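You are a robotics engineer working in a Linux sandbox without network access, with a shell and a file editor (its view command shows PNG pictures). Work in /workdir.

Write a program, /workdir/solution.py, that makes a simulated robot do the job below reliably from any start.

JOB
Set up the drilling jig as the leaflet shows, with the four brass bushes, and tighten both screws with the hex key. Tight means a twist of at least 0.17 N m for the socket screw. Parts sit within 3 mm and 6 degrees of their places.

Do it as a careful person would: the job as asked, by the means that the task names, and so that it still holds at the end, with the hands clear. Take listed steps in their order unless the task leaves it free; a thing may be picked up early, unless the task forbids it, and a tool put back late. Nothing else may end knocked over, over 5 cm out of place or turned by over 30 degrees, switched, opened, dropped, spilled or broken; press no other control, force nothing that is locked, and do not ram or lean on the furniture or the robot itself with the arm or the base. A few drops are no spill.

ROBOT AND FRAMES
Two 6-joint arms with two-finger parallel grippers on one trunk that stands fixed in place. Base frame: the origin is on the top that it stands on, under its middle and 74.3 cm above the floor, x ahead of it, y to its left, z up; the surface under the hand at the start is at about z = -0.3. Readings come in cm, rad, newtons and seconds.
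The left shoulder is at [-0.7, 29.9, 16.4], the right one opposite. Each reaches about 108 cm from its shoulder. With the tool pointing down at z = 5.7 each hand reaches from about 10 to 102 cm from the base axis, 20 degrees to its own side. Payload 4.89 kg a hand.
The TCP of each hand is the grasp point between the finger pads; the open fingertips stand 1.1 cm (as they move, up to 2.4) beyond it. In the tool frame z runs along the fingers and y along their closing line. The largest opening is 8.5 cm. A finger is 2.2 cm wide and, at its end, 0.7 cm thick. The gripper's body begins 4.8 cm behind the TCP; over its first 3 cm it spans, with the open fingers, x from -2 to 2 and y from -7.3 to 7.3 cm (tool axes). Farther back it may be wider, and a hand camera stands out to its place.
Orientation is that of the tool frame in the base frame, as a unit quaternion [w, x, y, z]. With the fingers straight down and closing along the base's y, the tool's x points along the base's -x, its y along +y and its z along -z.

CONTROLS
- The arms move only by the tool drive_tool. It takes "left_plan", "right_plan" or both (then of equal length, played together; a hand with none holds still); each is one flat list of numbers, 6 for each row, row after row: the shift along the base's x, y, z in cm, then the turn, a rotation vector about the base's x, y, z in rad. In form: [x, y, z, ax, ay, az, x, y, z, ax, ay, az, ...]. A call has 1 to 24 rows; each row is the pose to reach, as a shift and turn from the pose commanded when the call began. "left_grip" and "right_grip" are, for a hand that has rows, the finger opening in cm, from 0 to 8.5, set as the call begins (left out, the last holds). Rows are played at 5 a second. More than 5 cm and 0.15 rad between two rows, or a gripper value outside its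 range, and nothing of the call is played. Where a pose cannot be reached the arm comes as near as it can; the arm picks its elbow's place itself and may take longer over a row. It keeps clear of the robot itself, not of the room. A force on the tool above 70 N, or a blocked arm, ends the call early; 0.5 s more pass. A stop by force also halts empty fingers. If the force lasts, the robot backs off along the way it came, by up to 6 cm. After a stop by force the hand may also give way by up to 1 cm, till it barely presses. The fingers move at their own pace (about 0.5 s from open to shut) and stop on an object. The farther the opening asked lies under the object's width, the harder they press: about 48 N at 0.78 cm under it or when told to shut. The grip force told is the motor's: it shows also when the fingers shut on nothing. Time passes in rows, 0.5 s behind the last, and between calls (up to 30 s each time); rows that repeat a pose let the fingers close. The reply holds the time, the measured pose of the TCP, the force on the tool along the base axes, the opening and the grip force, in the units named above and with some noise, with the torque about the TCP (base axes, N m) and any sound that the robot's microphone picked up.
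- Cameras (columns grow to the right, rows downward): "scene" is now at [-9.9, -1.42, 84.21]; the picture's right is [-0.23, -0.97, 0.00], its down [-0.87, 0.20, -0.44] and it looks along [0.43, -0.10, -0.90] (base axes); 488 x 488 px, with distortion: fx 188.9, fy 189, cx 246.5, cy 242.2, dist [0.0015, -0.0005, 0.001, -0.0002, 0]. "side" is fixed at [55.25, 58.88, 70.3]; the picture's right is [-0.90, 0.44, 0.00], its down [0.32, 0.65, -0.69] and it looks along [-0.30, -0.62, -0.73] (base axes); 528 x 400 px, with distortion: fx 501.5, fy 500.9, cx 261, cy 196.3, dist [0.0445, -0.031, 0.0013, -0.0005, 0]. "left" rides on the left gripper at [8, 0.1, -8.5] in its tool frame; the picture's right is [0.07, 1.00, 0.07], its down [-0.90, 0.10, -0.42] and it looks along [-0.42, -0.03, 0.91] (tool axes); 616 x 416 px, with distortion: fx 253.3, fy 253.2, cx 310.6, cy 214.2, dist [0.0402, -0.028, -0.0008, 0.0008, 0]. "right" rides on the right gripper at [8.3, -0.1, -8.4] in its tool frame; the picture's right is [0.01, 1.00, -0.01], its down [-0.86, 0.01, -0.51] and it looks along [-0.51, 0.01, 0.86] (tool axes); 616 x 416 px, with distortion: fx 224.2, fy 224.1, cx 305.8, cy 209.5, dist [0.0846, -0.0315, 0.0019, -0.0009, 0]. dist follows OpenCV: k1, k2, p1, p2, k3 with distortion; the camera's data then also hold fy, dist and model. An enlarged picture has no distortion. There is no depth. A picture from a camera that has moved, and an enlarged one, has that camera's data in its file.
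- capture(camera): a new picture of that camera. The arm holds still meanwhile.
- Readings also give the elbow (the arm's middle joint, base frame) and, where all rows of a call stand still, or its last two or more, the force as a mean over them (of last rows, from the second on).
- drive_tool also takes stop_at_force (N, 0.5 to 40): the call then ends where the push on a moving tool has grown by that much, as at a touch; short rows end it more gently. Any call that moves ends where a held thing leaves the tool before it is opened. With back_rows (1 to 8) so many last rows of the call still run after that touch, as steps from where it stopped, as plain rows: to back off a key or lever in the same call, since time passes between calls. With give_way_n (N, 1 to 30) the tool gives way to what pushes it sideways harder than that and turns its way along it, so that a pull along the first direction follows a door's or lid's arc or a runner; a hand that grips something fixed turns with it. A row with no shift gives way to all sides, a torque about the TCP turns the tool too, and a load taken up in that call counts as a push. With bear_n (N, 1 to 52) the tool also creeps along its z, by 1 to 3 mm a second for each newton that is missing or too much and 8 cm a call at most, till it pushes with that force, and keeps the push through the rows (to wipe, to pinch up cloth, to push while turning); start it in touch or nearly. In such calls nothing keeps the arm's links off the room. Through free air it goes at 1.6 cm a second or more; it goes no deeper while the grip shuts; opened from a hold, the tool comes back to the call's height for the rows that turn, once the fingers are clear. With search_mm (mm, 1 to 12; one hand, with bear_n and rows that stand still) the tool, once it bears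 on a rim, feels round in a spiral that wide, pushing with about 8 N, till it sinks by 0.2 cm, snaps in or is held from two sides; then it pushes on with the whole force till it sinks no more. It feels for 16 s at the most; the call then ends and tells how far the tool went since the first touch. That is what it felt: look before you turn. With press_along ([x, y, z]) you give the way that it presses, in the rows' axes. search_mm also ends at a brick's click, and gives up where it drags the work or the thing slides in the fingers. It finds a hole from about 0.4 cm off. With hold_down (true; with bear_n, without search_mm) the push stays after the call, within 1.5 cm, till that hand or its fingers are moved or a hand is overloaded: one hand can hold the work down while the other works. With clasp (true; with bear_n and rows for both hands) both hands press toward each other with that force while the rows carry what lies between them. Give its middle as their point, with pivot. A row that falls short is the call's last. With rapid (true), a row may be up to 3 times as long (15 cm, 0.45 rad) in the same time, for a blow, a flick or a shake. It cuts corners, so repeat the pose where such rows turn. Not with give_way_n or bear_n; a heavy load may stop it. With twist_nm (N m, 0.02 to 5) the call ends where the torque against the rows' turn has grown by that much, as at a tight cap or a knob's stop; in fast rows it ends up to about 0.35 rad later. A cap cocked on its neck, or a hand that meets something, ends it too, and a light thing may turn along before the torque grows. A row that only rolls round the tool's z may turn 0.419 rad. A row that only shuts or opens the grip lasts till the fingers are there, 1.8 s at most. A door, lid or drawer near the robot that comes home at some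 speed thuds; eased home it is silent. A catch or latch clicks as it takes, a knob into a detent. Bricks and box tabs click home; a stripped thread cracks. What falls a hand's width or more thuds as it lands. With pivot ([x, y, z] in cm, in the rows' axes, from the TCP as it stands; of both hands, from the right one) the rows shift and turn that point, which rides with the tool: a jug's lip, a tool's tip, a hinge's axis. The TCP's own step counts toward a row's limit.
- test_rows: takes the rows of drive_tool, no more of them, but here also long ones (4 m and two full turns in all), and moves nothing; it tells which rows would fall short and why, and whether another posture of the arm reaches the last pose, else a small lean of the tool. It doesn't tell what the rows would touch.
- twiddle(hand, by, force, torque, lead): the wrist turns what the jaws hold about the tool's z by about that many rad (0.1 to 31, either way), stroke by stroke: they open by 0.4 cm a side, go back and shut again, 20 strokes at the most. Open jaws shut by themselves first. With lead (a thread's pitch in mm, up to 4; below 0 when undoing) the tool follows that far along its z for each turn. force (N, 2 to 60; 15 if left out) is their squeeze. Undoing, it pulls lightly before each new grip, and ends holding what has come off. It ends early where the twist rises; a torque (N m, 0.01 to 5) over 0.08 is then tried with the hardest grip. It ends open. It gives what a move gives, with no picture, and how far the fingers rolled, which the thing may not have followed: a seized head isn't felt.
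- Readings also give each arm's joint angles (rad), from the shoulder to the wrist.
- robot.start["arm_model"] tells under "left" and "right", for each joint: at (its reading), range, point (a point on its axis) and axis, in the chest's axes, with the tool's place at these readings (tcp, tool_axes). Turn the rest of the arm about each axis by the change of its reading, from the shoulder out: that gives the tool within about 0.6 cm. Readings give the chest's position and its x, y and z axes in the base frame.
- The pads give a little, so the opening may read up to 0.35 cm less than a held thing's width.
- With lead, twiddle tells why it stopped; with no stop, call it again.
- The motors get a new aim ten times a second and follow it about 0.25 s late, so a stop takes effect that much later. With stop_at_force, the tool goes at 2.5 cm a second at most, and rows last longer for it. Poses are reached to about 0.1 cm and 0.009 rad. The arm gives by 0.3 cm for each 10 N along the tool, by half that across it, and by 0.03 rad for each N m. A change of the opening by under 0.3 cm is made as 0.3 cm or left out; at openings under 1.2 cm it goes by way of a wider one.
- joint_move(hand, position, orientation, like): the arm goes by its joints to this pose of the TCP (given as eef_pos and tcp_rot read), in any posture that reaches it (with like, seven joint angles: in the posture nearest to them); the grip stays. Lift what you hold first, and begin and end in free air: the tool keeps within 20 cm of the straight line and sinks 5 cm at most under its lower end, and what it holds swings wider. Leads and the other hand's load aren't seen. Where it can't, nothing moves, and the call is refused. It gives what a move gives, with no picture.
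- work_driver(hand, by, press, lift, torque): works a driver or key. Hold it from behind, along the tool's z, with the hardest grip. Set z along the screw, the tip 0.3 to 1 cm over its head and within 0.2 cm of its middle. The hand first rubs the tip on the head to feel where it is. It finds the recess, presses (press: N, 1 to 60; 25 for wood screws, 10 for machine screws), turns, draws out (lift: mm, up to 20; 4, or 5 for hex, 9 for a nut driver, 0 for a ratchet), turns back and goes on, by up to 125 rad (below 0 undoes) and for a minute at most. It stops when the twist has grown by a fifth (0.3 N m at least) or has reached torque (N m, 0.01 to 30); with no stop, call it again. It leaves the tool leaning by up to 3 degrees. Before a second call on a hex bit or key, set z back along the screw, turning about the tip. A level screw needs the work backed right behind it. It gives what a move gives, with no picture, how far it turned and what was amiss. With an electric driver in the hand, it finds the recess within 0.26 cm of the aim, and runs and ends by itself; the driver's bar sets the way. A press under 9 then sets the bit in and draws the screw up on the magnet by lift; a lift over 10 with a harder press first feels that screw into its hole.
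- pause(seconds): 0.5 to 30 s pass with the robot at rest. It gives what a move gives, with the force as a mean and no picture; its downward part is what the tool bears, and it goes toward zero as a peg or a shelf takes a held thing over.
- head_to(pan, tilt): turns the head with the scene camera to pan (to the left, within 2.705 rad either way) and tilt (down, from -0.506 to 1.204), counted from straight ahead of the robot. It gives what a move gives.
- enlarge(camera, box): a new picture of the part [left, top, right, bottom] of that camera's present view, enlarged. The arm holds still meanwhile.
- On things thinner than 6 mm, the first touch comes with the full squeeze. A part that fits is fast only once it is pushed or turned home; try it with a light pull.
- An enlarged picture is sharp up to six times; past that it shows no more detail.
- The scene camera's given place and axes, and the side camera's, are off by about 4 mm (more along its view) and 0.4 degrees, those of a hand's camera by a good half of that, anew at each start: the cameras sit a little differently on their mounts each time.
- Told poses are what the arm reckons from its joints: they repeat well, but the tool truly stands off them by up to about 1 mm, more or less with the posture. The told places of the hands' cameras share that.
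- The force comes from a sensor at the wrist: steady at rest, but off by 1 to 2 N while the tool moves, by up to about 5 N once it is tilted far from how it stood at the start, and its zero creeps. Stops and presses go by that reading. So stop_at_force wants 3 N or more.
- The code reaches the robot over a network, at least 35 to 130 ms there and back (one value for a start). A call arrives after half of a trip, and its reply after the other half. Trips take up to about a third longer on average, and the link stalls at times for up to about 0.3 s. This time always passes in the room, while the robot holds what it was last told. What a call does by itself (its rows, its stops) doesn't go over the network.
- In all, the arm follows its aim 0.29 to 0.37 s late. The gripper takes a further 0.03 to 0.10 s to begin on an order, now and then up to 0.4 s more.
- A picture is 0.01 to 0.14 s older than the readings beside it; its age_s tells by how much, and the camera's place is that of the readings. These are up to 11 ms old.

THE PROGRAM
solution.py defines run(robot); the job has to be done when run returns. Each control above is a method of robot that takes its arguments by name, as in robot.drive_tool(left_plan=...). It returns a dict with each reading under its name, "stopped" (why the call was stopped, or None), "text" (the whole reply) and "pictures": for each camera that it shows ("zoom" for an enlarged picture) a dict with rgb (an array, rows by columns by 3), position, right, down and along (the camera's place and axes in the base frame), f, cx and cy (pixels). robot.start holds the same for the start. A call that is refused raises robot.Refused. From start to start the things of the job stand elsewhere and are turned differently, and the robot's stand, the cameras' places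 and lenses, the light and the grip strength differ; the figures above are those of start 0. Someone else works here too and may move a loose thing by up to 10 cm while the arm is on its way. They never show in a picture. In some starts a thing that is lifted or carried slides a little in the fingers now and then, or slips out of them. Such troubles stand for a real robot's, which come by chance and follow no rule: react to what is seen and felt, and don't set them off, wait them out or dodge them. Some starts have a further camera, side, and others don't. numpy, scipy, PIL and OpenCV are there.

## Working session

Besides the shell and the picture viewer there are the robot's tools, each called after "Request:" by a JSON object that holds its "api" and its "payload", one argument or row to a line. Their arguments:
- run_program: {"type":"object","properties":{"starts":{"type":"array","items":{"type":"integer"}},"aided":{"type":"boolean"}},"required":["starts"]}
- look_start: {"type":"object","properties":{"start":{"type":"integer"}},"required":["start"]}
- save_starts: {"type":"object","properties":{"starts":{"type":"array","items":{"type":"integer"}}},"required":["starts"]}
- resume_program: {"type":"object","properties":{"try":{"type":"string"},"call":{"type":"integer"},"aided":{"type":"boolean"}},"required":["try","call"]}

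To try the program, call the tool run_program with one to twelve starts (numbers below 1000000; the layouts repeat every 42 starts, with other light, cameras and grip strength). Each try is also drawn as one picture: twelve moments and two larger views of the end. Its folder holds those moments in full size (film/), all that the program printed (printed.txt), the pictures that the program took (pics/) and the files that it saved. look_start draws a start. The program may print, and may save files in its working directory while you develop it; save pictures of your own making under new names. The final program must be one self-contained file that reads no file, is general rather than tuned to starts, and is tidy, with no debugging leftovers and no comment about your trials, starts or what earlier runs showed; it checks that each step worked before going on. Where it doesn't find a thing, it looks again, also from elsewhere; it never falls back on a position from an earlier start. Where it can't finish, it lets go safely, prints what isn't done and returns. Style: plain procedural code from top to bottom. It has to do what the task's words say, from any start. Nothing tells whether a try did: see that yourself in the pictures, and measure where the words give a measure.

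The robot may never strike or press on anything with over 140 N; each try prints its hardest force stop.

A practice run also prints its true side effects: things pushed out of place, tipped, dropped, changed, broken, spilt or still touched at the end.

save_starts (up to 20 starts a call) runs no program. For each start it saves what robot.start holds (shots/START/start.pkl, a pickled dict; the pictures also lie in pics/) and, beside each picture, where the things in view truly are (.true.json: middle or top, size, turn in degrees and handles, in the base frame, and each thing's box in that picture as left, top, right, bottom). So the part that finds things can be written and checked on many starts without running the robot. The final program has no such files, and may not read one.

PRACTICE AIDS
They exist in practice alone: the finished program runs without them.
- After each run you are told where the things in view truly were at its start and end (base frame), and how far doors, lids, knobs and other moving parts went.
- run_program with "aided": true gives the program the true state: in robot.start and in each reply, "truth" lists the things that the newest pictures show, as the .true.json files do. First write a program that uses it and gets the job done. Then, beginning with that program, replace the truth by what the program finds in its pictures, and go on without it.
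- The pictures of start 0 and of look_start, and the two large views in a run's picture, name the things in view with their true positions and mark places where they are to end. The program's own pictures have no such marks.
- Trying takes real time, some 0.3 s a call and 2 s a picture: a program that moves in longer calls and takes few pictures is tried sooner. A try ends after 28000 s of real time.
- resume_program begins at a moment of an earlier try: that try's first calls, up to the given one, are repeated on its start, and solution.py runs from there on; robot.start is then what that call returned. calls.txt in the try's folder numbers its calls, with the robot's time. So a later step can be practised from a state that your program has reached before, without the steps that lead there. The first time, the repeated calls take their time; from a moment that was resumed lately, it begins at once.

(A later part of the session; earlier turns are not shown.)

```bash
cd /workdir && cat src/c_vision.py src/d_arm.py
```

```text
# ---------------------------------------------------------------- pictures

def camera_pose(picture):
    T = pose(picture["position"])
    T[:3, :3] = Rotation.from_matrix(np.c_[picture["right"], picture["down"], picture["along"]]).as_matrix()
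    return T


def new_view(picture, correction=np.eye(4), screens=()):
    """A picture with its camera's pose, its colour gradients and the parts of the robot that may hide things."""
    T = camera_pose(picture) @ correction
    tone = cv2.GaussianBlur(np.log(picture["rgb"].astype("f4") + 40), (0, 0), 0.9)
    slopes = [cv2.Sobel(tone, -1, *order, scale=1 / 8) for order in ((1, 0), (0, 1))]
    grain = float(np.median(norm(slopes[0], axis=2)))
    return SimpleNamespace(lens=picture, rgb=picture["rgb"], tone=tone, slopes=slopes, faint=0.004 + 2 * grain,
                           T=T, eye=T[:3, 3], screens=list(screens))


def project(lens, T, points):
    p = (np.asarray(points, float) - T[:3, 3]) @ T[:3, :3]
    depth = np.maximum(p[..., 2], 1e-3)
    x, y = p[..., 0] / depth, p[..., 1] / depth
    k1, k2, p1, p2, _ = lens.get("dist", np.zeros(5))
    r = np.minimum(x * x + y * y, 3)
    gain = 1 + k1 * r + k2 * r * r
    u = lens["cx"] + lens["f"] * (x * gain + 2 * p1 * x * y + p2 * (r + 2 * x * x))
    v = lens["cy"] + lens.get("fy", lens["f"]) * (y * gain + p1 * (r + 2 * y * y) + 2 * p2 * x * y)
    return np.clip(np.stack([u, v], -1), -1e4, 1e4)


def sample(image, pixels):
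    flat = pixels.reshape(-1, pixels.shape[-2], 2).astype("f4")
    return cv2.remap(image, flat, None, cv2.INTER_LINEAR, borderMode=cv2.BORDER_REPLICATE).reshape(pixels.shape[:-1] + image.shape[2:])


def in_frame(lens, pixels):
    return np.all((pixels > 3) & (pixels < np.array(lens["rgb"].shape[1::-1]) - 4), -1)


def in_sight(view, points, screens=(), grow=0.0):
    return in_frame(view.lens, project(view.lens, view.T, points)) & ~hidden(points, view.eye, view.screens + list(screens), grow)


def pixel_size(view, point):
    return max((point - view.eye) @ view.T[:3, 2], 5) / view.lens["f"]


def nearest_edges(view, pixels, normals, reach):
    """For each pixel, how far along its normal the likeliest edge lies, and how clear it is (0 to 1)."""
    offsets = np.arange(-np.ceil(reach) - 1, np.ceil(reach) + 1.1, 0.5)
    along = pixels[:, None] + offsets[:, None] * normals[:, None]
    gx, gy = (sample(slope, along) for slope in view.slopes)
    nx, ny = normals[:, 0, None, None], normals[:, 1, None, None]
    across, askew = norm(gx * nx + gy * ny, axis=2), norm(gx * ny - gy * nx, axis=2)
    middle, before, after = across[:, 2:-2], across[:, :-4], across[:, 4:]
    peak = (middle >= across[:, 1:-3]) & (middle >= across[:, 3:-1]) & (middle > view.faint) & (middle > 1.3 * askew[:, 2:-2])
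    strength = peak * middle / (middle + 2 * view.faint)
    best = np.arange(len(pixels)), np.argmax(strength * np.exp(-0.7 * (offsets[2:-2] / reach) ** 2), 1)
    bend = np.maximum(2 * middle[best] - before[best] - after[best], 1e-6)
    return offsets[2:-2][best[1]] + np.clip((after[best] - before[best]) / (2 * bend), -0.5, 0.5), strength[best]


def fit(thing, views, play, screens=(), frame=None, reach=0.35, size_play=0.0, mount_play=0.0):
    """Moves a model till its edges lie on those of the pictures.

    play: the expected error of the pose, as three shifts and three turns in frame (default: base axes at
    the thing). The result also tells the share of its edges that were found, and, with mount_play, the
    correction for the camera's mount.
    """
    frame = pose(thing.T[:3, 3]) if frame is None else frame
    local = inv(frame) @ thing.T
    spread = np.r_[play, size_play, mount_play * np.array([0.25, 0.25, 0.4, 0.005, 0.005, 0.005])]
    free = np.flatnonzero(spread)
    x = np.zeros(13)

    def state(x):
        d = x * spread
        return frame @ pose(d[:3], d[3:6]) @ local, thing.scale * (1 + d[6]), pose(d[7:10], d[10:])

    def pixels(x, view, points):
        T, scale, mount = state(x)
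        return project(view.lens, view.T @ mount, apply(T, points * scale))

    found = new_thing(thing.kind, thing.T, thing.scale)
    found.match, found.seen, found.mount, found.screens = 0.0, 0.0, np.eye(4), screens
    for share in (1, 1, 0.6, 0.35, 0.2, 0.1, 0.1):
        slopes, errors, weights, widths, total = [], [], [], [], 0
        for view in views:
            size = pixel_size(view, found.T[:3, 3])
            points, directions = outline(found, view.eye, max(3 * size, 0.08))
            total += len(points)
            keep = in_sight(view, apply(found.T, points * found.scale), screens)
            if keep.sum() < 8:
                continue
            points, directions = points[keep], directions[keep]
            at = pixels(x, view, points)
            normals = unit(pixels(x, view, points + 0.01 * directions) - at)[:, ::-1] * [1, -1]
            width = max(share * reach / size, 2.5)
            offsets, strength = nearest_edges(view, at, normals, width)
            slopes.append(np.stack([((pixels(x + 0.01 * np.eye(13)[k], view, points) - at) * normals).sum(1) * 100 for k in free], 1))
            errors.append(offsets)
            weights.append(strength)
            widths.append(np.full(len(at), width))
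        if not slopes:
            return found
        J, error, weight, width = np.vstack(slopes), *map(np.concatenate, (errors, weights, widths))
        change = np.zeros(len(free))
        for softness in (1, 0.5, 0.3, 0.3):
            w = weight / (1 + ((error - J @ change) / (softness * width)) ** 2) ** 2 / width
            change = np.linalg.solve(J.T @ (w[:, None] * J) + np.eye(len(free)), J.T @ (w * error) - x[free])
        x[free] += change
        found.T, found.scale, found.mount = state(x)
    found.match = float(np.mean((weight > 0) & (np.abs(error - J @ change) < 1.3)))
    found.seen = len(error) / total
    return found


def grid_over(centre, half, step):
    xs, ys = (np.arange(c - h, c + h, step) for c, h in zip(centre, half))
    return np.stack(np.meshgrid(xs, ys, 0.0, indexing="ij"), -1)[:, :, 0]


def likely_places(model, view, centre, half, screens, count, yaws):
    """Slides and turns a model that rests at the origin over part of the table; gives the poses that fit best."""
    step = SHAPES[model.kind].step
    points, directions = outline(model, 500 * UP, 2.5 * step)
    points, directions = apply(model.T, points * model.scale), directions @ model.T[:3, :3].T
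    border = int(norm(points[:, :2], axis=1).max() / step) + 2
    grid = grid_over(centre, np.add(half, border * step), step)
    blur = max(0.4 * step / pixel_size(view, centre), 0.3)
    gx, gy = (cv2.GaussianBlur(slope, (0, 0), blur) * np.hypot(1, blur) for slope in view.slopes)
    field = np.dstack([(gy * gy - gx * gx).sum(2), -2 * (gx * gy).sum(2)]).astype("f4")

    @functools.cache
    def level(height):
        coarse = grid[2::5, 2::5] + height * UP
        visible = in_sight(view, coarse.reshape(-1, 3), screens, 0.3).reshape(coarse.shape[:2])
        pixels = project(view.lens, view.T, grid + height * UP)
        rays = ((pixels - [view.lens["cx"], view.lens["cy"]]) @ [1, 1j] / view.lens["f"]).astype("c8")
        edges = sample(field, pixels).view("c8")[..., 0] + 1e-9
        size = np.sqrt(np.abs(edges))
        return rays, edges / size ** 2, size / (size + 2 * view.faint), cv2.resize(visible.astype("u1"), grid.shape[1::-1]) > 0

    @functools.cache
    def agreement(height, direction):
        rays, edges, strength, visible = level(height)
        dx, dy, dz = (np.array(direction) @ view.T[:3, :3]).tolist()
        expected = (complex(dx, dy) - dz * rays) ** 2 + 1e-9
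        cosine = np.maximum((edges * expected.conj()).real / np.abs(expected), 0)
        found = strength * cosine ** 2
        return np.where(visible, 0.3 * found + 0.7 * cv2.dilate(found, None), 0.15)

    places = []
    rows, columns = np.array(grid.shape[:2]) - 2 * border
    heights = np.round(points[:, 2] / (2 * step)) * 2 * step
    for yaw in yaws:
        score = np.zeros((rows, columns), "f4")
        cells = np.round(apply(spin(yaw), points) / step).astype(int) + border
        for (i, j, _), height, direction in zip(cells, heights, np.round(apply(spin(yaw), directions) * 3.4)):
            score += agreement(height, max(tuple(direction), tuple(-direction)))[i:i + rows, j:j + columns]
        for _ in range(count // 2):
            _, best, _, (j, i) = cv2.minMaxLoc(score)
            places.append((best, yaw, grid[i + border, j + border]))
            cv2.circle(score, (j, i), 8, 0, -1)
    chosen = []
    for _, yaw, place in sorted(places, key=lambda p: -p[0]):
        if all(norm(place - p) > 8 * step or np.cos(yaw - a) < 0.8 for a, p in chosen) and len(chosen) < count:
            chosen.append((yaw, place))
    return [pose(place, yaw * UP) @ model.T for yaw, place in chosen]


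def likely_blobs(model, view, centre, half, screens, count, yaws):
    """Like likely_places, for a screw, whose edges are faint: it has to differ from a plain surface all round it.

    Gives pairs of score and pose.
    """
    step, height = SHAPES[model.kind].step, model.T[2, 3] * UP
    grid, patch = grid_over(centre, np.add(half, 3.6), step) + height, grid_over((0, 0), (3.6, 3.6), step) + height
    tone = cv2.GaussianBlur(view.tone, (0, 0), max(0.4 * step / pixel_size(view, centre), 0.3))
    tone = sample(tone - 0.85 * tone.mean(2, keepdims=True), project(view.lens, view.T, grid))
    tone = np.clip(128 + 200 * (tone - np.median(tone, (0, 1))), 0, 255)
    odd = ((tone - cv2.medianBlur(np.round(tone).astype("u1"), 25)) ** 2).sum(2)
    odd = np.where(in_sight(view, grid.reshape(-1, 3), screens, 0.5).reshape(odd.shape), odd / (odd + 250), 0.3)
    scores = []
    for yaw in yaws:
        points = apply(spin(-yaw), patch)
        gap = np.min([distance(solid, points) for solid in solids_of(model)], 0)
        ring = (gap > 0.35) & (gap < 1.2)
        inside, ends = gap < 0, ring & (norm(np.cross(points - height, model.T[:3, 2]), axis=2) < 0.6)
        scores.append(cv2.filter2D(odd, -1, inside / inside.sum() - ring / ring.sum() - ends / max(ends.sum(), 1)))
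    score, turn = np.max(scores, 0)[22:-22, 22:-22].copy(), np.argmax(scores, 0)
    places = []
    for _ in range(count):
        _, best, _, (j, i) = cv2.minMaxLoc(score)
        places.append((best, pose(grid[i + 22, j + 22] - height, yaws[turn[i + 22, j + 22]] * UP) @ model.T))
        cv2.circle(score, (j, i), 18, -1, -1)
    return places


# ---------------------------------------------------------------- the arms

SHOULDER = np.array([6.0, -42.0, 16.4])
MIRROR = {"right": np.array([1, 1, 1]), "left": np.array([1, -1, 1])}
UPPER_ARM, FOREARM, WRIST_OFFSET, WRIST_LINK, TOOL_LENGTH = 42.5, 39.2, 13.4, 10.0, 24.2
JOINT_LOW = np.array([-2.9, -1.55, 0.25, -1.08, 0.35, -2.98])
JOINT_HIGH = np.array([2.9, 1.85, 2.75, 4.68, 2.65, 2.98])
JOINT_LEVERS = np.array([60, 60, 50, 30, 25, 12])
PARKED = np.array([1.57, 0.04, 0.33, 1.9, 2.5, 0.0])
UPRIGHT = np.array([0, 0, 0.37, 0.37, np.pi / 2, 0])
MAST = [peg(0, 0, -2, 8, 9.5), box((-2, 0, 8.5), (17, 5.5, 3)), capsule((0, 0, 10), (-13, 0, 78), 2.2)]
FEET = [peg(6, y, *part) for y in (-42, 42) for part in ((-2, 4, 15.5), (4, 23, 13))]
BASE_PLATES = [box((6, y, -0.5), (20, 20, 1)) for y in (-42, 42)]
HEAD = capsule((-13, -4, 84), (-13, 4, 84), 9)
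BODY_GAP = 3.3
LINK_RADII = np.array([6, 5, 5.5, 3.8, 4, 4, 4, 4])
LINK_BALLS = np.array([3, 10, 3, 12, 4, 4, 3, 3])


def arm_links(hand, q):
    """The tool's poses and the ends of the links, for rows of joint angles."""
    q = np.atleast_2d(q).T[:, :, None]
    out = np.cos(q[0]) * X + np.sin(q[0]) * Y
    side = np.cross(UP, out)
    pitch = q[1] + q[2] - q[3]
    upper, fore, link, normal = (np.sin(a) * out + np.cos(a) * UP for a in (q[1], q[1] + q[2], pitch + np.pi / 2, pitch))
    z = side * np.cos(q[4]) - normal * np.sin(q[4])
    x = -link * np.cos(q[5]) - np.cross(z, link) * np.sin(q[5])
    elbow = SHOULDER + 0.7 * side + UPPER_ARM * upper
    first = elbow + FOREARM * fore
    second = first + (WRIST_OFFSET - 0.7) * side
    wrist = second + WRIST_LINK * link
    ends = [(SHOULDER + 3.8 * side, SHOULDER + 15.8 * side), (SHOULDER + 13.8 * side, SHOULDER + 13.8 * side + 40 * upper),
            (elbow + 2 * side, elbow + 14 * side), (elbow, first), (first - 2 * side, second),
            (second - link, wrist + link), (wrist - 2 * z, wrist + 6 * z), (wrist + 8 * z, wrist + 15 * z)]
    x, z, tcp = (v * MIRROR[hand] for v in (x, z, wrist + TOOL_LENGTH * z))
    T = np.tile(np.eye(4), (len(tcp), 1, 1))
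    T[:, :3] = np.stack([x, np.cross(z, x), z, tcp], 2)
    return T, np.array(ends).transpose(2, 0, 1, 3) * MIRROR[hand]


def joints_for(hand, T):
    """Joint angles for tool poses; not a number where a pose is out of reach."""
    T = np.reshape(T, (-1, 4, 4))
    x, z, tcp = (T[:, :3, k] * MIRROR[hand] for k in (0, 2, 3))
    wrist = tcp - TOOL_LENGTH * z - SHOULDER
    with np.errstate(invalid="ignore"):
        radial = np.sqrt(wrist[:, 0] ** 2 + wrist[:, 1] ** 2 - WRIST_OFFSET ** 2)
        swing = np.arctan2(wrist[:, 1], wrist[:, 0]) - np.arctan2(WRIST_OFFSET, radial)
        out = np.outer(np.cos(swing), X) + np.outer(np.sin(swing), Y)
        pitch = np.arctan2(-(z * out).sum(1), -z[:, 2])
        link = np.cos(pitch)[:, None] * out - np.outer(np.sin(pitch), UP)
        r, h = radial - WRIST_LINK * np.cos(pitch), wrist[:, 2] + WRIST_LINK * np.sin(pitch)
        bend = np.arccos((r * r + h * h - UPPER_ARM ** 2 - FOREARM ** 2) / (2 * UPPER_ARM * FOREARM))
        lean = np.arctan2(r, h) - np.arctan2(FOREARM * np.sin(bend), UPPER_ARM + FOREARM * np.cos(bend))
        q = np.stack([swing, lean, bend, (lean + bend - pitch + 1.3) % (2 * np.pi) - 1.3, np.arccos((z * np.cross(UP, out)).sum(1)),
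                      np.arctan2(-(x * np.cross(z, link)).sum(1), -(x * link).sum(1))], 1)
    q[~(np.all((q > JOINT_LOW) & (q < JOINT_HIGH), 1) & (radial > 8))] = np.nan
    return q


def fingertip(opening):
    """How far the fingertips stand beyond the TCP."""
    return np.sqrt(5.75 ** 2 - (opening / 2 - 0.55) ** 2) - 3.3


def hand_balls(opening):
    """The gripper and its camera as rows of centre and radius in the tool frame."""
    tip, half = fingertip(opening), opening / 2
    finger = [(x, half + 0.72, tip - 0.75 - z, 0.72) for x in (-0.42, 0.42) for z in (0, 0.8, 1.6, 2.4)]
    finger += [(x, half + y, tip - 0.1, 0.1) for x in (-1.02, 1.02) for y in (0.1, 0.7)]
    finger += [(0, half + 1.3, tip - 4.6, 1.6), (0, half / 2 + 2.6, tip - 7, 2.5), (0, half / 4 + 4.6, -8, 2.5)]
    finger = np.array(finger)
    return np.vstack([finger, finger * [1, -1, 1, 1], [(0, 0, -7.5, 3), (5.5, 0, -11.5, 2), (8.7, 0, -9.5, 2.8)]])


def thing_balls(thing):
    balls = []
    for solid in solids_of(thing):
        half = solid.half + solid.pad
        radius = half[0] if solid.round else half.min()
        spans = [np.linspace(-h, h, int(1.6 + 1.6 * h / radius)) for h in np.maximum(half - radius, 0)]
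        balls += [(*apply(solid.T, p), radius) for p in itertools.product(*spans)]
    return np.array(balls)


def arm_solids(hand, q):
    T, ends = arm_links(hand, q)
    hand = box((2.5, 0, -5), (16, 15, 15))
    return [capsule(a, b, r) for (a, b), r in zip(ends[0], LINK_RADII)] + [hand._replace(T=T[0] @ hand.T)]


def finger_solids(arm):
    tip, half = fingertip(arm.opening), arm.opening / 2
    parts = [part for side in (-1, 1) for part in (box((0, side * (half + 0.75), tip - 2), (2.3, 1.6, 4.1)),
                                                   box((0, side * (half + 1.5), tip - 7), (3.4, 3.6, 6.4)))]
    return [part._replace(T=arm.T @ part.T) for part in parts + [box((0, 0, -9), (4, 15, 8.4))]]


def gaps_to(solids, centres, radii):
    """For rows of balls, the distance of each from the nearest solid (6 at the most)."""
    gaps = np.full(centres.shape[:2], 6.0)
    middle = centres.mean(0)
    spread = norm(centres - middle, axis=2).max(0) + radii + 6
    for solid in solids:
        near = distance(solid, middle) < spread
        if near.any():
            gaps[:, near] = np.minimum(gaps[:, near], distance(solid, centres[:, near]) - radii[near])
    return gaps


def clearance(world, arm, q, balls, spare=(), close_work=False):
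    """For each row of joint angles, how far the arm and the balls that ride on its tool keep off everything.

    The other arm is taken as parked. In close work a small gap at the fingertips counts as a large one.
    """
    result = np.full(len(q), -9.0)
    valid = ~np.isnan(q[:, 0])
    if not valid.any():
        return result
    T, ends = arm_links(arm.hand, q[valid])
    links = np.concatenate([np.linspace(ends[:, k, 0], ends[:, k, 1], n, axis=1) for k, n in enumerate(LINK_BALLS)], 1)
    centres = np.concatenate([links, balls[:, :3] @ T[:, :3, :3].transpose(0, 2, 1) + T[:, None, :3, 3]], 1)
    radii = np.r_[np.repeat(LINK_RADII, LINK_BALLS), balls[:, 3]]
    link = np.repeat(np.arange(9), [*LINK_BALLS, len(balls)])
    outer, large = link >= 3, radii > 1.2
    weight = np.where(close_work & ~large, 6, 1)
    parked = arm_solids(HANDS[arm.hand == "left"], PARKED)
    gaps = [gaps_to(world.room + MAST + solids_around(world, arm.held, *spare), centres, radii) * weight,
            (centres[:, :, 2] - radii - world.floor) * weight ** 2,
            3 * (gaps_to(FEET, centres[:, outer], radii[outer]) - np.where(large[outer], BODY_GAP, 0.7 * BODY_GAP)),
            3 * (gaps_to([HEAD] + parked, centres, radii) - BODY_GAP)]
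    for near, far, gap in ((link <= 1, large & (link >= 5), 4), (link == 3, large & (link >= 7), 2.5)):
        apart = norm(centres[:, near, None] - centres[:, None, far], axis=3) - radii[near, None] - radii[far]
        gaps.append(3 * (apart.min(1) - gap))
    result[valid] = np.hstack(gaps).min(1)
    return result


def route(world, arm, goal, balls):
    """Joint waypoints from where the arm is to the goal, clear of everything; None if there are none."""
    ends = np.array([arm.q, goal])
    poses = arm_links(arm.hand, ends)[0]
    needed = np.minimum(clearance(world, arm, ends, balls) - 0.2, 2.5)

    def is_clear(a, b):
        q = np.linspace(a, b, int(norm((b - a) * JOINT_LEVERS) / 1.5) + 2)
        from_ends = norm((q[:, None] - ends) * JOINT_LEVERS, axis=2)
        same_posture = np.abs(joints_for(arm.hand, arm_links(arm.hand, q[1:])[0]) - q[1:]).max() < 0.01
        return same_posture and np.all(clearance(world, arm, q, balls) > np.minimum((needed + 0.05 * from_ends).min(1), 2.5))

    if is_clear(*ends):
        return ends
    above = joints_for(arm.hand, [raised(T, h) for T in poses for h in (6, 14, 26, 40)])
    share, detour = world.random.random((400, 1)), world.random.uniform(0.1, 1.1, (400, 1))
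    lift = np.nan_to_num(above[[3, 7]] - ends) / 2
    between = (ends[0] + detour * lift[0]) * share + (goal + detour * lift[1]) * (1 - share) + detour * world.random.normal(0, 0.45, (400, 6))
    upright = [(swing, *UPRIGHT[1:]) for swing in (*ends[:, 0], 0, 0.8)]
    extra = np.vstack([above, upright, *arm.trail[-12:], np.clip(between, JOINT_LOW + 0.05, JOINT_HIGH - 0.05)])
    nodes = np.vstack([ends, extra[clearance(world, arm, extra, balls) > min(needed.min() + 1, 2.5)][:100]])
    cost = norm((nodes[:, None] - nodes) * JOINT_LEVERS, axis=2) ** 1.2 + 40
    if arm.held:
        cost += np.maximum(arm_links(arm.hand, nodes)[0][:, 2, 3] - poses[:, 2, 3].max(), 0) ** 2 / 2
    checked = set()
    for _ in range(400):
        length, following = dijkstra(cost, indices=1, return_predecessors=True)
        if np.isinf(length[0]):
            break
        path = [0]
        while path[-1] != 1:
            a, b = path[-1], following[path[-1]]
            if (a, b) not in checked and not is_clear(nodes[a], nodes[b]):
                cost[a, b] = cost[b, a] = np.inf
                break
            checked.add((a, b))
            path.append(b)
        else:
            return nodes[path]
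    return None
```

```bash
cd /workdir && cat src/e_finding.py src/f_moving.py
```

```text
# ---------------------------------------------------------------- finding things in pictures

# How a thing can lie on a flat top, the usual way first: the height of its middle, and its turn.
RESTS = {"jig": [(JIG_TOP, 0 * X)], "holder": [(2.0, 0 * X)], "leaflet": [(0.0, 0 * X)], "plate": [(0.6, 0 * X)],
         "fence": [(0.7, 0 * X), (1.6, np.pi / 2 * X)], "stop": [(0.8, 0 * X), (1.1, np.pi / 2 * Y)],
         "screw": [(0.51, 1.47 * Y)], "key": [(0.65, 1.5 * X)],
         "bush": [(0.8, np.pi / 2 * Y), (1.15, 0 * X), (1.15, np.pi * Y)]}
CERTAIN = 0.2
TABLE_BACK = -7


def merit(thing):
    return thing.match * min(2.5 * thing.seen, thing.seen + 0.5, 1)


def blueness(view, points):
    tone = sample(view.tone, project(view.lens, view.T, points))
    return tone[..., 2] - tone[..., 0]


def stands_out(screw, view):
    """A seated screw is a grey head with plain blue plate all round it; a loose one is greyer than the table on both sides."""
    if screw.seat:
        ring = np.array([apply(spin(a), X) for a in np.arange(36) * np.pi / 18])
        head, plate = (apply(screw.T, screw.scale * (radius * ring + height * UP)) for radius, height in ((0.47, 2.1), (1.3, 1.0)))
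        plate = plate[in_sight(view, plate + 0.4 * UP, screw.screens) & in_sight(view, plate, solids_of(screw), 0.15)]
        if len(plate) < 8:
            return False
        bluer = np.sort(blueness(view, plate)) - np.median(blueness(view, head))
        return np.median(bluer) > 0.12 and bluer[1] > 0.3 * np.median(bluer)
    across = np.outer([-0.9, -0.2, -0.1, 0, 0.1, 0.2, 0.9], unit(np.cross(screw.T[:3, 2], screw.T[:3, 3] - view.eye)))
    grey = blueness(view, thing_balls(screw)[:, None, :3] + across)
    greyer = np.median(grey[:, 1:-1].mean(1, keepdims=True) - grey[:, [0, -1]], 0) > 0.03
    return greyer.any() and all(greyer | hidden(screw.T[:3, 3] + across[[0, -1]], view.eye, screw.screens, 0.4))


def threaded(screw, view):
    """Tells whether the brightness along the shank ripples at the pitch of the thread."""
    facing, along = unit(apply(inv(screw.T), view.eye) * (1, 1, 0)), np.arange(-1.8, 1.2, 0.02)
    lines = np.array([0.38 * apply(spin(a), facing) for a in np.arcsin(np.linspace(-1, 1, 13))])[:, None] + np.outer(along, UP)
    light = sample(view.rgb.mean(2, dtype="f4"), project(view.lens, view.T, apply(screw.T, screw.scale * lines)))
    ripple = np.tanh((2 * light[:, 3:-3] - light[:, 6:] - light[:, :-6]) / 10)
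    waves = np.exp(2j * np.pi * np.outer(along[3:-3], np.linspace(0.975, 1.025, 5) / THREAD_PITCH))
    share = 2 * np.abs(ripple @ waves) ** 2 / len(waves) / ((ripple ** 2).sum(1, keepdims=True) + 1)
    return share.mean(0).max() > 0.12


def right_colour(thing, view):
    if thing.kind == "screw":
        return stands_out(thing, view)
    inside = thing_balls(thing)
    inside = inside[inside[:, 3] == inside[0, 3], :3]
    points = np.vstack([inside + 0.55 * side + 0.6 * UP for side in (X, -X, Y, -Y)])
    red, green, blue = np.median(sample(view.tone, project(view.lens, view.T, points)), 0)
    glares = red > np.log(260)
    return {"plate": blue - red > 0.15, "stop": red - green > 0.3, "fence": abs(red - blue) < 0.35,
            "key": green - blue > 0.35, "bush": glares or (red - blue > 0.38 and green - blue > 0.21)}.get(thing.kind, True)


def evidence(thing, view):
    """How well a picture bears a thing out: above 0 it is credible, above CERTAIN beyond doubt."""
    coloured = right_colour(thing, view)
    if thing.kind == "screw" and not thing.seat:
        model = new_thing("screw", pose(-thing.T[:3, 3] * (1, 1, 0)) @ thing.T, thing.scale)
        blob = likely_blobs(model, view, thing.T[:3, 3], (0, 0), thing.screens, 1, [0])[0][0]
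        return (merit(thing) + blob + 0.2 * coloured + 0.4 * threaded(thing, view) - 0.75) / 2
    return merit(thing) - {"screw": 0.4, "key": 0.45, "bush": 0.55, "holder": 0.55}.get(thing.kind, 0.6) - (not coloured)


def credible(things, view, least=0.0):
    """The things that a picture bears out, the likeliest first."""
    rated = [(evidence(thing, view), thing) for thing in things if thing.T[0, 3] > TABLE_BACK]
    return [thing for rate, thing in sorted(rated, key=lambda pair: -pair[0] - 0.15 * bool(pair[1].seat)) if rate > least]


def reversed_thing(thing):
    return new_thing(thing.kind, stepped(thing.T, np.r_[0 * UP, np.pi * UP]), thing.scale)


def matches(model, view, centre, half, screens, count=4, size_play=0.0, yaws=None):
    """The poses at which a resting model fits a picture, the best first."""
    shape = SHAPES[model.kind]
    if yaws is None:
        yaws = np.arange(0, 2 * np.pi, min(2 * shape.step / max(solid.half.max() for solid in shape.solids), 0.2))
    found = [fit(new_thing(model.kind, T, model.scale), [view], [0.5, 0.5, 0.05, 0, 0, 0.08], screens, reach=1.5 * shape.step, size_play=size_play)
             for T in likely_places(model, view, centre, half, screens, count, yaws)]
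    return sorted(found, key=merit, reverse=True)


def resting(kind, scale, level, way=0):
    height, turn = RESTS[kind][way]
    return new_thing(kind, pose((level + height * scale) * UP, turn), scale)


def apart(things, spacing):
    """Keeps, of things that lie closer together than the spacing, only the first."""
    kept = []
    for thing in things:
        if all(norm(thing.T[:3, 3] - other.T[:3, 3]) > spacing for other in kept):
            kept.append(thing)
    return kept


def seated(kind, seat):
    thing = new_thing(kind, seat_pose(seat), seat.support.scale)
    thing.seat = seat
    return thing


def fit_freely(thing, view, screens):
    """Fits a thing that may lean on something."""
    for reach in (0.9, 0.4):
        thing = fit(thing, [view], [0.5, 0.5, 0.8, 0.15, 0.15, 0.1], screens, reach=reach)
    return thing


def find_on_table(world, kind, view, centre, half, spare=(), least=0.0):
    """Things of this kind that lie on the table as usual within the given part of a picture, the likeliest first."""
    model, screens = resting(kind, world.scale, world.floor), solids_around(world, *spare) + world.room * (kind == "screw")
    found = matches(model, view, centre, half, screens, (8 if kind == "holder" else 4) * (2 if max(half) > 30 else 1))
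    if kind == "screw":
        blobs = [new_thing(kind, T, world.scale) for _, T in likely_blobs(model, view, centre, half, screens, 5, np.arange(32) * np.pi / 16)]
        found += [fit(guess, [view], [0.3, 0.3, 0.05, 0, 0, 0.08], screens, reach=0.25) for guess in blobs + list(map(reversed_thing, blobs))]
    found = credible(found, view, least)
    if kind == "holder":
        found.sort(key=lambda holder: not right_colour(seated("key", *seats_on(holder, "key")), view))
    return apart(found, 2.5)


def find_in_seat(world, kind, view, seat, spare=()):
    """Fits a thing that is taken to sit in a seat; the key may lean in its hole and be turned."""
    guess, screens = seated(kind, seat), solids_around(world, *spare)
    if kind == "key":
        found = max((fit(new_thing(kind, guess.T @ spin(turn), guess.scale), [view], [0.04, 0.04, 0.04, 0.04, 0.04, 0.08], screens,
                         guess.T @ pose(-3.8 * UP), reach) for turn in (0, -0.25, 0.25) for reach in (0.4, 0.9)), key=merit)
    else:
        found = fit(guess, [view], [0.12, 0.12, 0.08, 0, 0, 0 if kind in ("screw", "bush") else 0.01], screens, reach=0.25)
    found.seat = seat
    return found


def find(world, kind, view, centre, half, spare=()):
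    """Things of this kind in part of a picture, however they lie and on whatever, the likeliest first."""
    found = find_on_table(world, kind, view, centre, half, spare)
    if kind != "holder" and not (found and evidence(found[0], view) > CERTAIN):
        screens = solids_around(world, *spare)
        near = [t for t in world.things if t.kind in ("jig", "holder", "plate") and t not in spare and norm(t.T[:3, 3] - centre) < max(half) + 14]
        tops = [(world.floor, centre, half)] + [(t.T[2, 3] + solids_of(t)[0].half[2], t.T[:3, 3], (11, 11)) for t in near]
        for (level, middle, size), way in itertools.product(tops, range(len(RESTS[kind]))):
            guesses = matches(resting(kind, world.scale, level, way), view, middle, size, screens)
            feet = np.array([(*guess.T[:2, 3], level) for guess in guesses])
            borne = (level == world.floor) | (np.abs(np.min([distance(solid, feet) for solid in screens], 0)) < 0.2)
            found += list(itertools.compress(guesses, borne))
            if kind not in ("screw", "bush"):
                found += [thing for thing in (fit_freely(guess, view, screens) for guess in guesses[:2]) if merit(thing) > merit(guesses[0]) + 0.1]
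        found += [find_in_seat(world, kind, view, seat, spare) for t in near for seat in seats_on(t, kind) if occupant(world, seat) in (None, *spare)]
    return apart(credible(found, view), 2.5)


def table_edge(world, views, heading):
    """A wall along the clearest straight change of colour, looking from the jig in the given direction."""
    best = 0, None
    for turn in np.arange(-0.2, 0.21, 0.02):
        frame = world.jig.T @ pose(-JIG_TOP * UP, (heading + turn) * UP)
        grid = apply(frame, grid_over((55, 0), (32, 45), 0.5)[:, ::4])
        jumps, counts = 0, 20
        for view in views:
            tone = sample(view.tone, project(view.lens, view.T, grid))
            seen = in_sight(view, grid.reshape(-1, 3), solids_around(world), 2).reshape(grid.shape[:2]) & (grid[..., 0] > -5)
            seen = seen[3:] & seen[:-3]
            jumps = jumps + (np.clip(tone[3:] - tone[:-3], -0.15, 0.15) * seen[..., None]).sum(1)
            counts = counts + seen.sum(1)
        score = norm(jumps - 0.7 * jumps.mean(1, keepdims=True), axis=1) / counts
        spans = apply(inv(frame), grid[:-3, 0])[:, 0] + 0.75
        score[spans < apply(inv(frame), [item.T[:3, 3] for item in world.things + FEET])[:, 0].max() + 4] = 0
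        if score.max() >= best[0]:
            best = score.max(), frame @ pose((spans[score.argmax()] + 50) * X)
    return Solid(best[1], np.array([50, 300, 300]), False, 0.0)


def clutter(world, view):
    """Boxes round whatever else stands on the table."""
    grid = grid_over((30, world.jig.T[1, 3]), (32, 110), 0.5)
    slope = np.hypot(*(norm(s, axis=2) for s in view.slopes))
    points = grid.reshape(-1, 3)
    open_table = in_sight(view, points, solids_around(world) + BASE_PLATES, 2) & (np.min([distance(s, points) for s in world.room], 0) > 3)
    marks = (sample(slope, project(view.lens, view.T, grid)) > 0.11) & open_table.reshape(grid.shape[:2])
    marks = cv2.morphologyEx(marks.astype("u1"), cv2.MORPH_CLOSE, np.ones((9, 9)))
    boxes = []
    for contour in cv2.findContours(marks, cv2.RETR_EXTERNAL, cv2.CHAIN_APPROX_SIMPLE)[0]:
        (j, i), (width, length), angle = cv2.minAreaRect(contour)
        if cv2.contourArea(contour) > 200:
            boxes.append(box(grid[0, 0] + (i / 2, j / 2, 0), (length / 2 + 1, width / 2 + 1, 24), -np.radians(angle) * UP))
    return boxes


# ---------------------------------------------------------------- moving

class Trouble(Exception):
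    """A step did not go as expected; looking again and repeating it may help."""


def read(world, reply):
    for arm in world.arms:
        w, *xyz = reply[arm.hand + "_tcp_rot"]
        arm.T = pose(reply[arm.hand + "_eef_pos"], Rotation.from_quat([*xyz, w]).as_rotvec())
        arm.q = np.delete(reply[arm.hand + "_joint angles"], 2)
        arm.opening = min(reply[arm.hand + "_opening"], 8.5)
        arm.twist = reply[arm.hand + "_torque"][2]
        if arm.held:
            arm.held.T = arm.T @ arm.grip
    return reply


def plan_for(arm, poses):
    return {arm.hand + "_plan": np.concatenate([step_between(arm.aim, T) for T in poses]).tolist()}


def drive(world, arm, poses, **options):
    """Plays poses as rows. Rows count from the pose last commanded, so that is kept track of as the arm's aim."""
    reply = read(world, world.robot.drive_tool(**plan_for(arm, poses), **options))
    miss = step_between(poses[-1], arm.T)
    arrived = not reply["stopped"] and "bear_n" not in options and norm(miss) < 0.15
    arm.aim = stepped(poses[-1], miss / 4) if arrived else arm.T
    return reply


def straight(A, B, stride=2.0):
    step = step_between(A, B)
    count = min(int(max(norm(step[:3]) / stride, norm(step[3:]) / 0.1)) + 1, 23)
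    return [stepped(A, step * k / count) for k in range(1, count + 1)]


def follow(world, arm, poses):
    for first in range(0, len(poses), 23):
        part = poses[first:first + 23]
        verdict = world.robot.test_rows(**plan_for(arm, part))["text"]
        if "fall short" in verdict:
            raise Trouble(verdict)
        reply = drive(world, arm, part + part[-1:])
        if reply["stopped"] or norm(step_between(arm.T, part[-1])) > 1:
            raise Trouble(reply["stopped"] or "the arm fell short")


def shift_to(world, arm, T):
    follow(world, arm, straight(arm.T, T))


def feel_to(world, arm, T, force=8, stride=0.5):
    """Goes straight to a pose but stops at a touch; tells whether it got there."""
    return not drive(world, arm, straight(arm.T, T, stride), stop_at_force=force)["stopped"]


def set_fingers(world, arm, opening):
    drive(world, arm, [arm.aim] * 3, **{arm.hand + "_grip": float(np.clip(opening, 0, 8.5))})


def joint_rows(hand, waypoints, pace=1.0):
    rows = []
    for a, b in zip(waypoints, waypoints[1:]):
        T = arm_links(hand, np.linspace(a, b, 31))[0]
        steps = np.array([step_between(A, B) for A, B in zip(T, T[1:])])
        count = int(30 / pace * max(norm(steps[:, :3], axis=1).max() / 4, norm(steps[:, 3:], axis=1).max() / 0.125)) + 1
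        rows += list(arm_links(hand, np.linspace(a, b, count + 1)[1:])[0])
    return rows


def load_balls(thing, grip):
    return thing_balls(new_thing(thing.kind, grip, thing.scale))


def tool_balls(arm):
    return np.vstack([hand_balls(arm.opening)] + ([load_balls(arm.held, arm.grip)] if arm.held else []))


def travel(world, arm, q):
    """Takes an arm to a posture by a clear way, slowly if it carries something."""
    for _ in range(0 if np.isnan(q).any() else 4):
        waypoints = route(world, arm, q, tool_balls(arm))
        if waypoints is not None:
            arm.trail += list(waypoints[1:])
            return follow(world, arm, joint_rows(arm.hand, waypoints, 0.55 if arm.held else 1))
    raise Trouble("no clear way for the arm")


def fold_up(world, arm):
    """Takes an arm up over its own foot, before anything is known about the room."""
    upright = np.r_[arm.q[0], UPRIGHT[1:5], arm.q[5]]
    inward = np.r_[max(arm.q[0], 0.2), upright[1:5], 0]
    folded = np.r_[max(arm.q[0], 0.7), PARKED[1:]]
    lifted = raised(arm.T, 8)
    follow(world, arm, straight(arm.T, lifted, 4) + straight(lifted, arm_links(arm.hand, upright)[0][0], 4)
           + joint_rows(arm.hand, [upright, inward, folded, PARKED]))


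def park(world, *arms):
    for arm in arms:
        if np.abs(arm.q - PARKED).max() > 0.1:
            travel(world, arm, PARKED)
```

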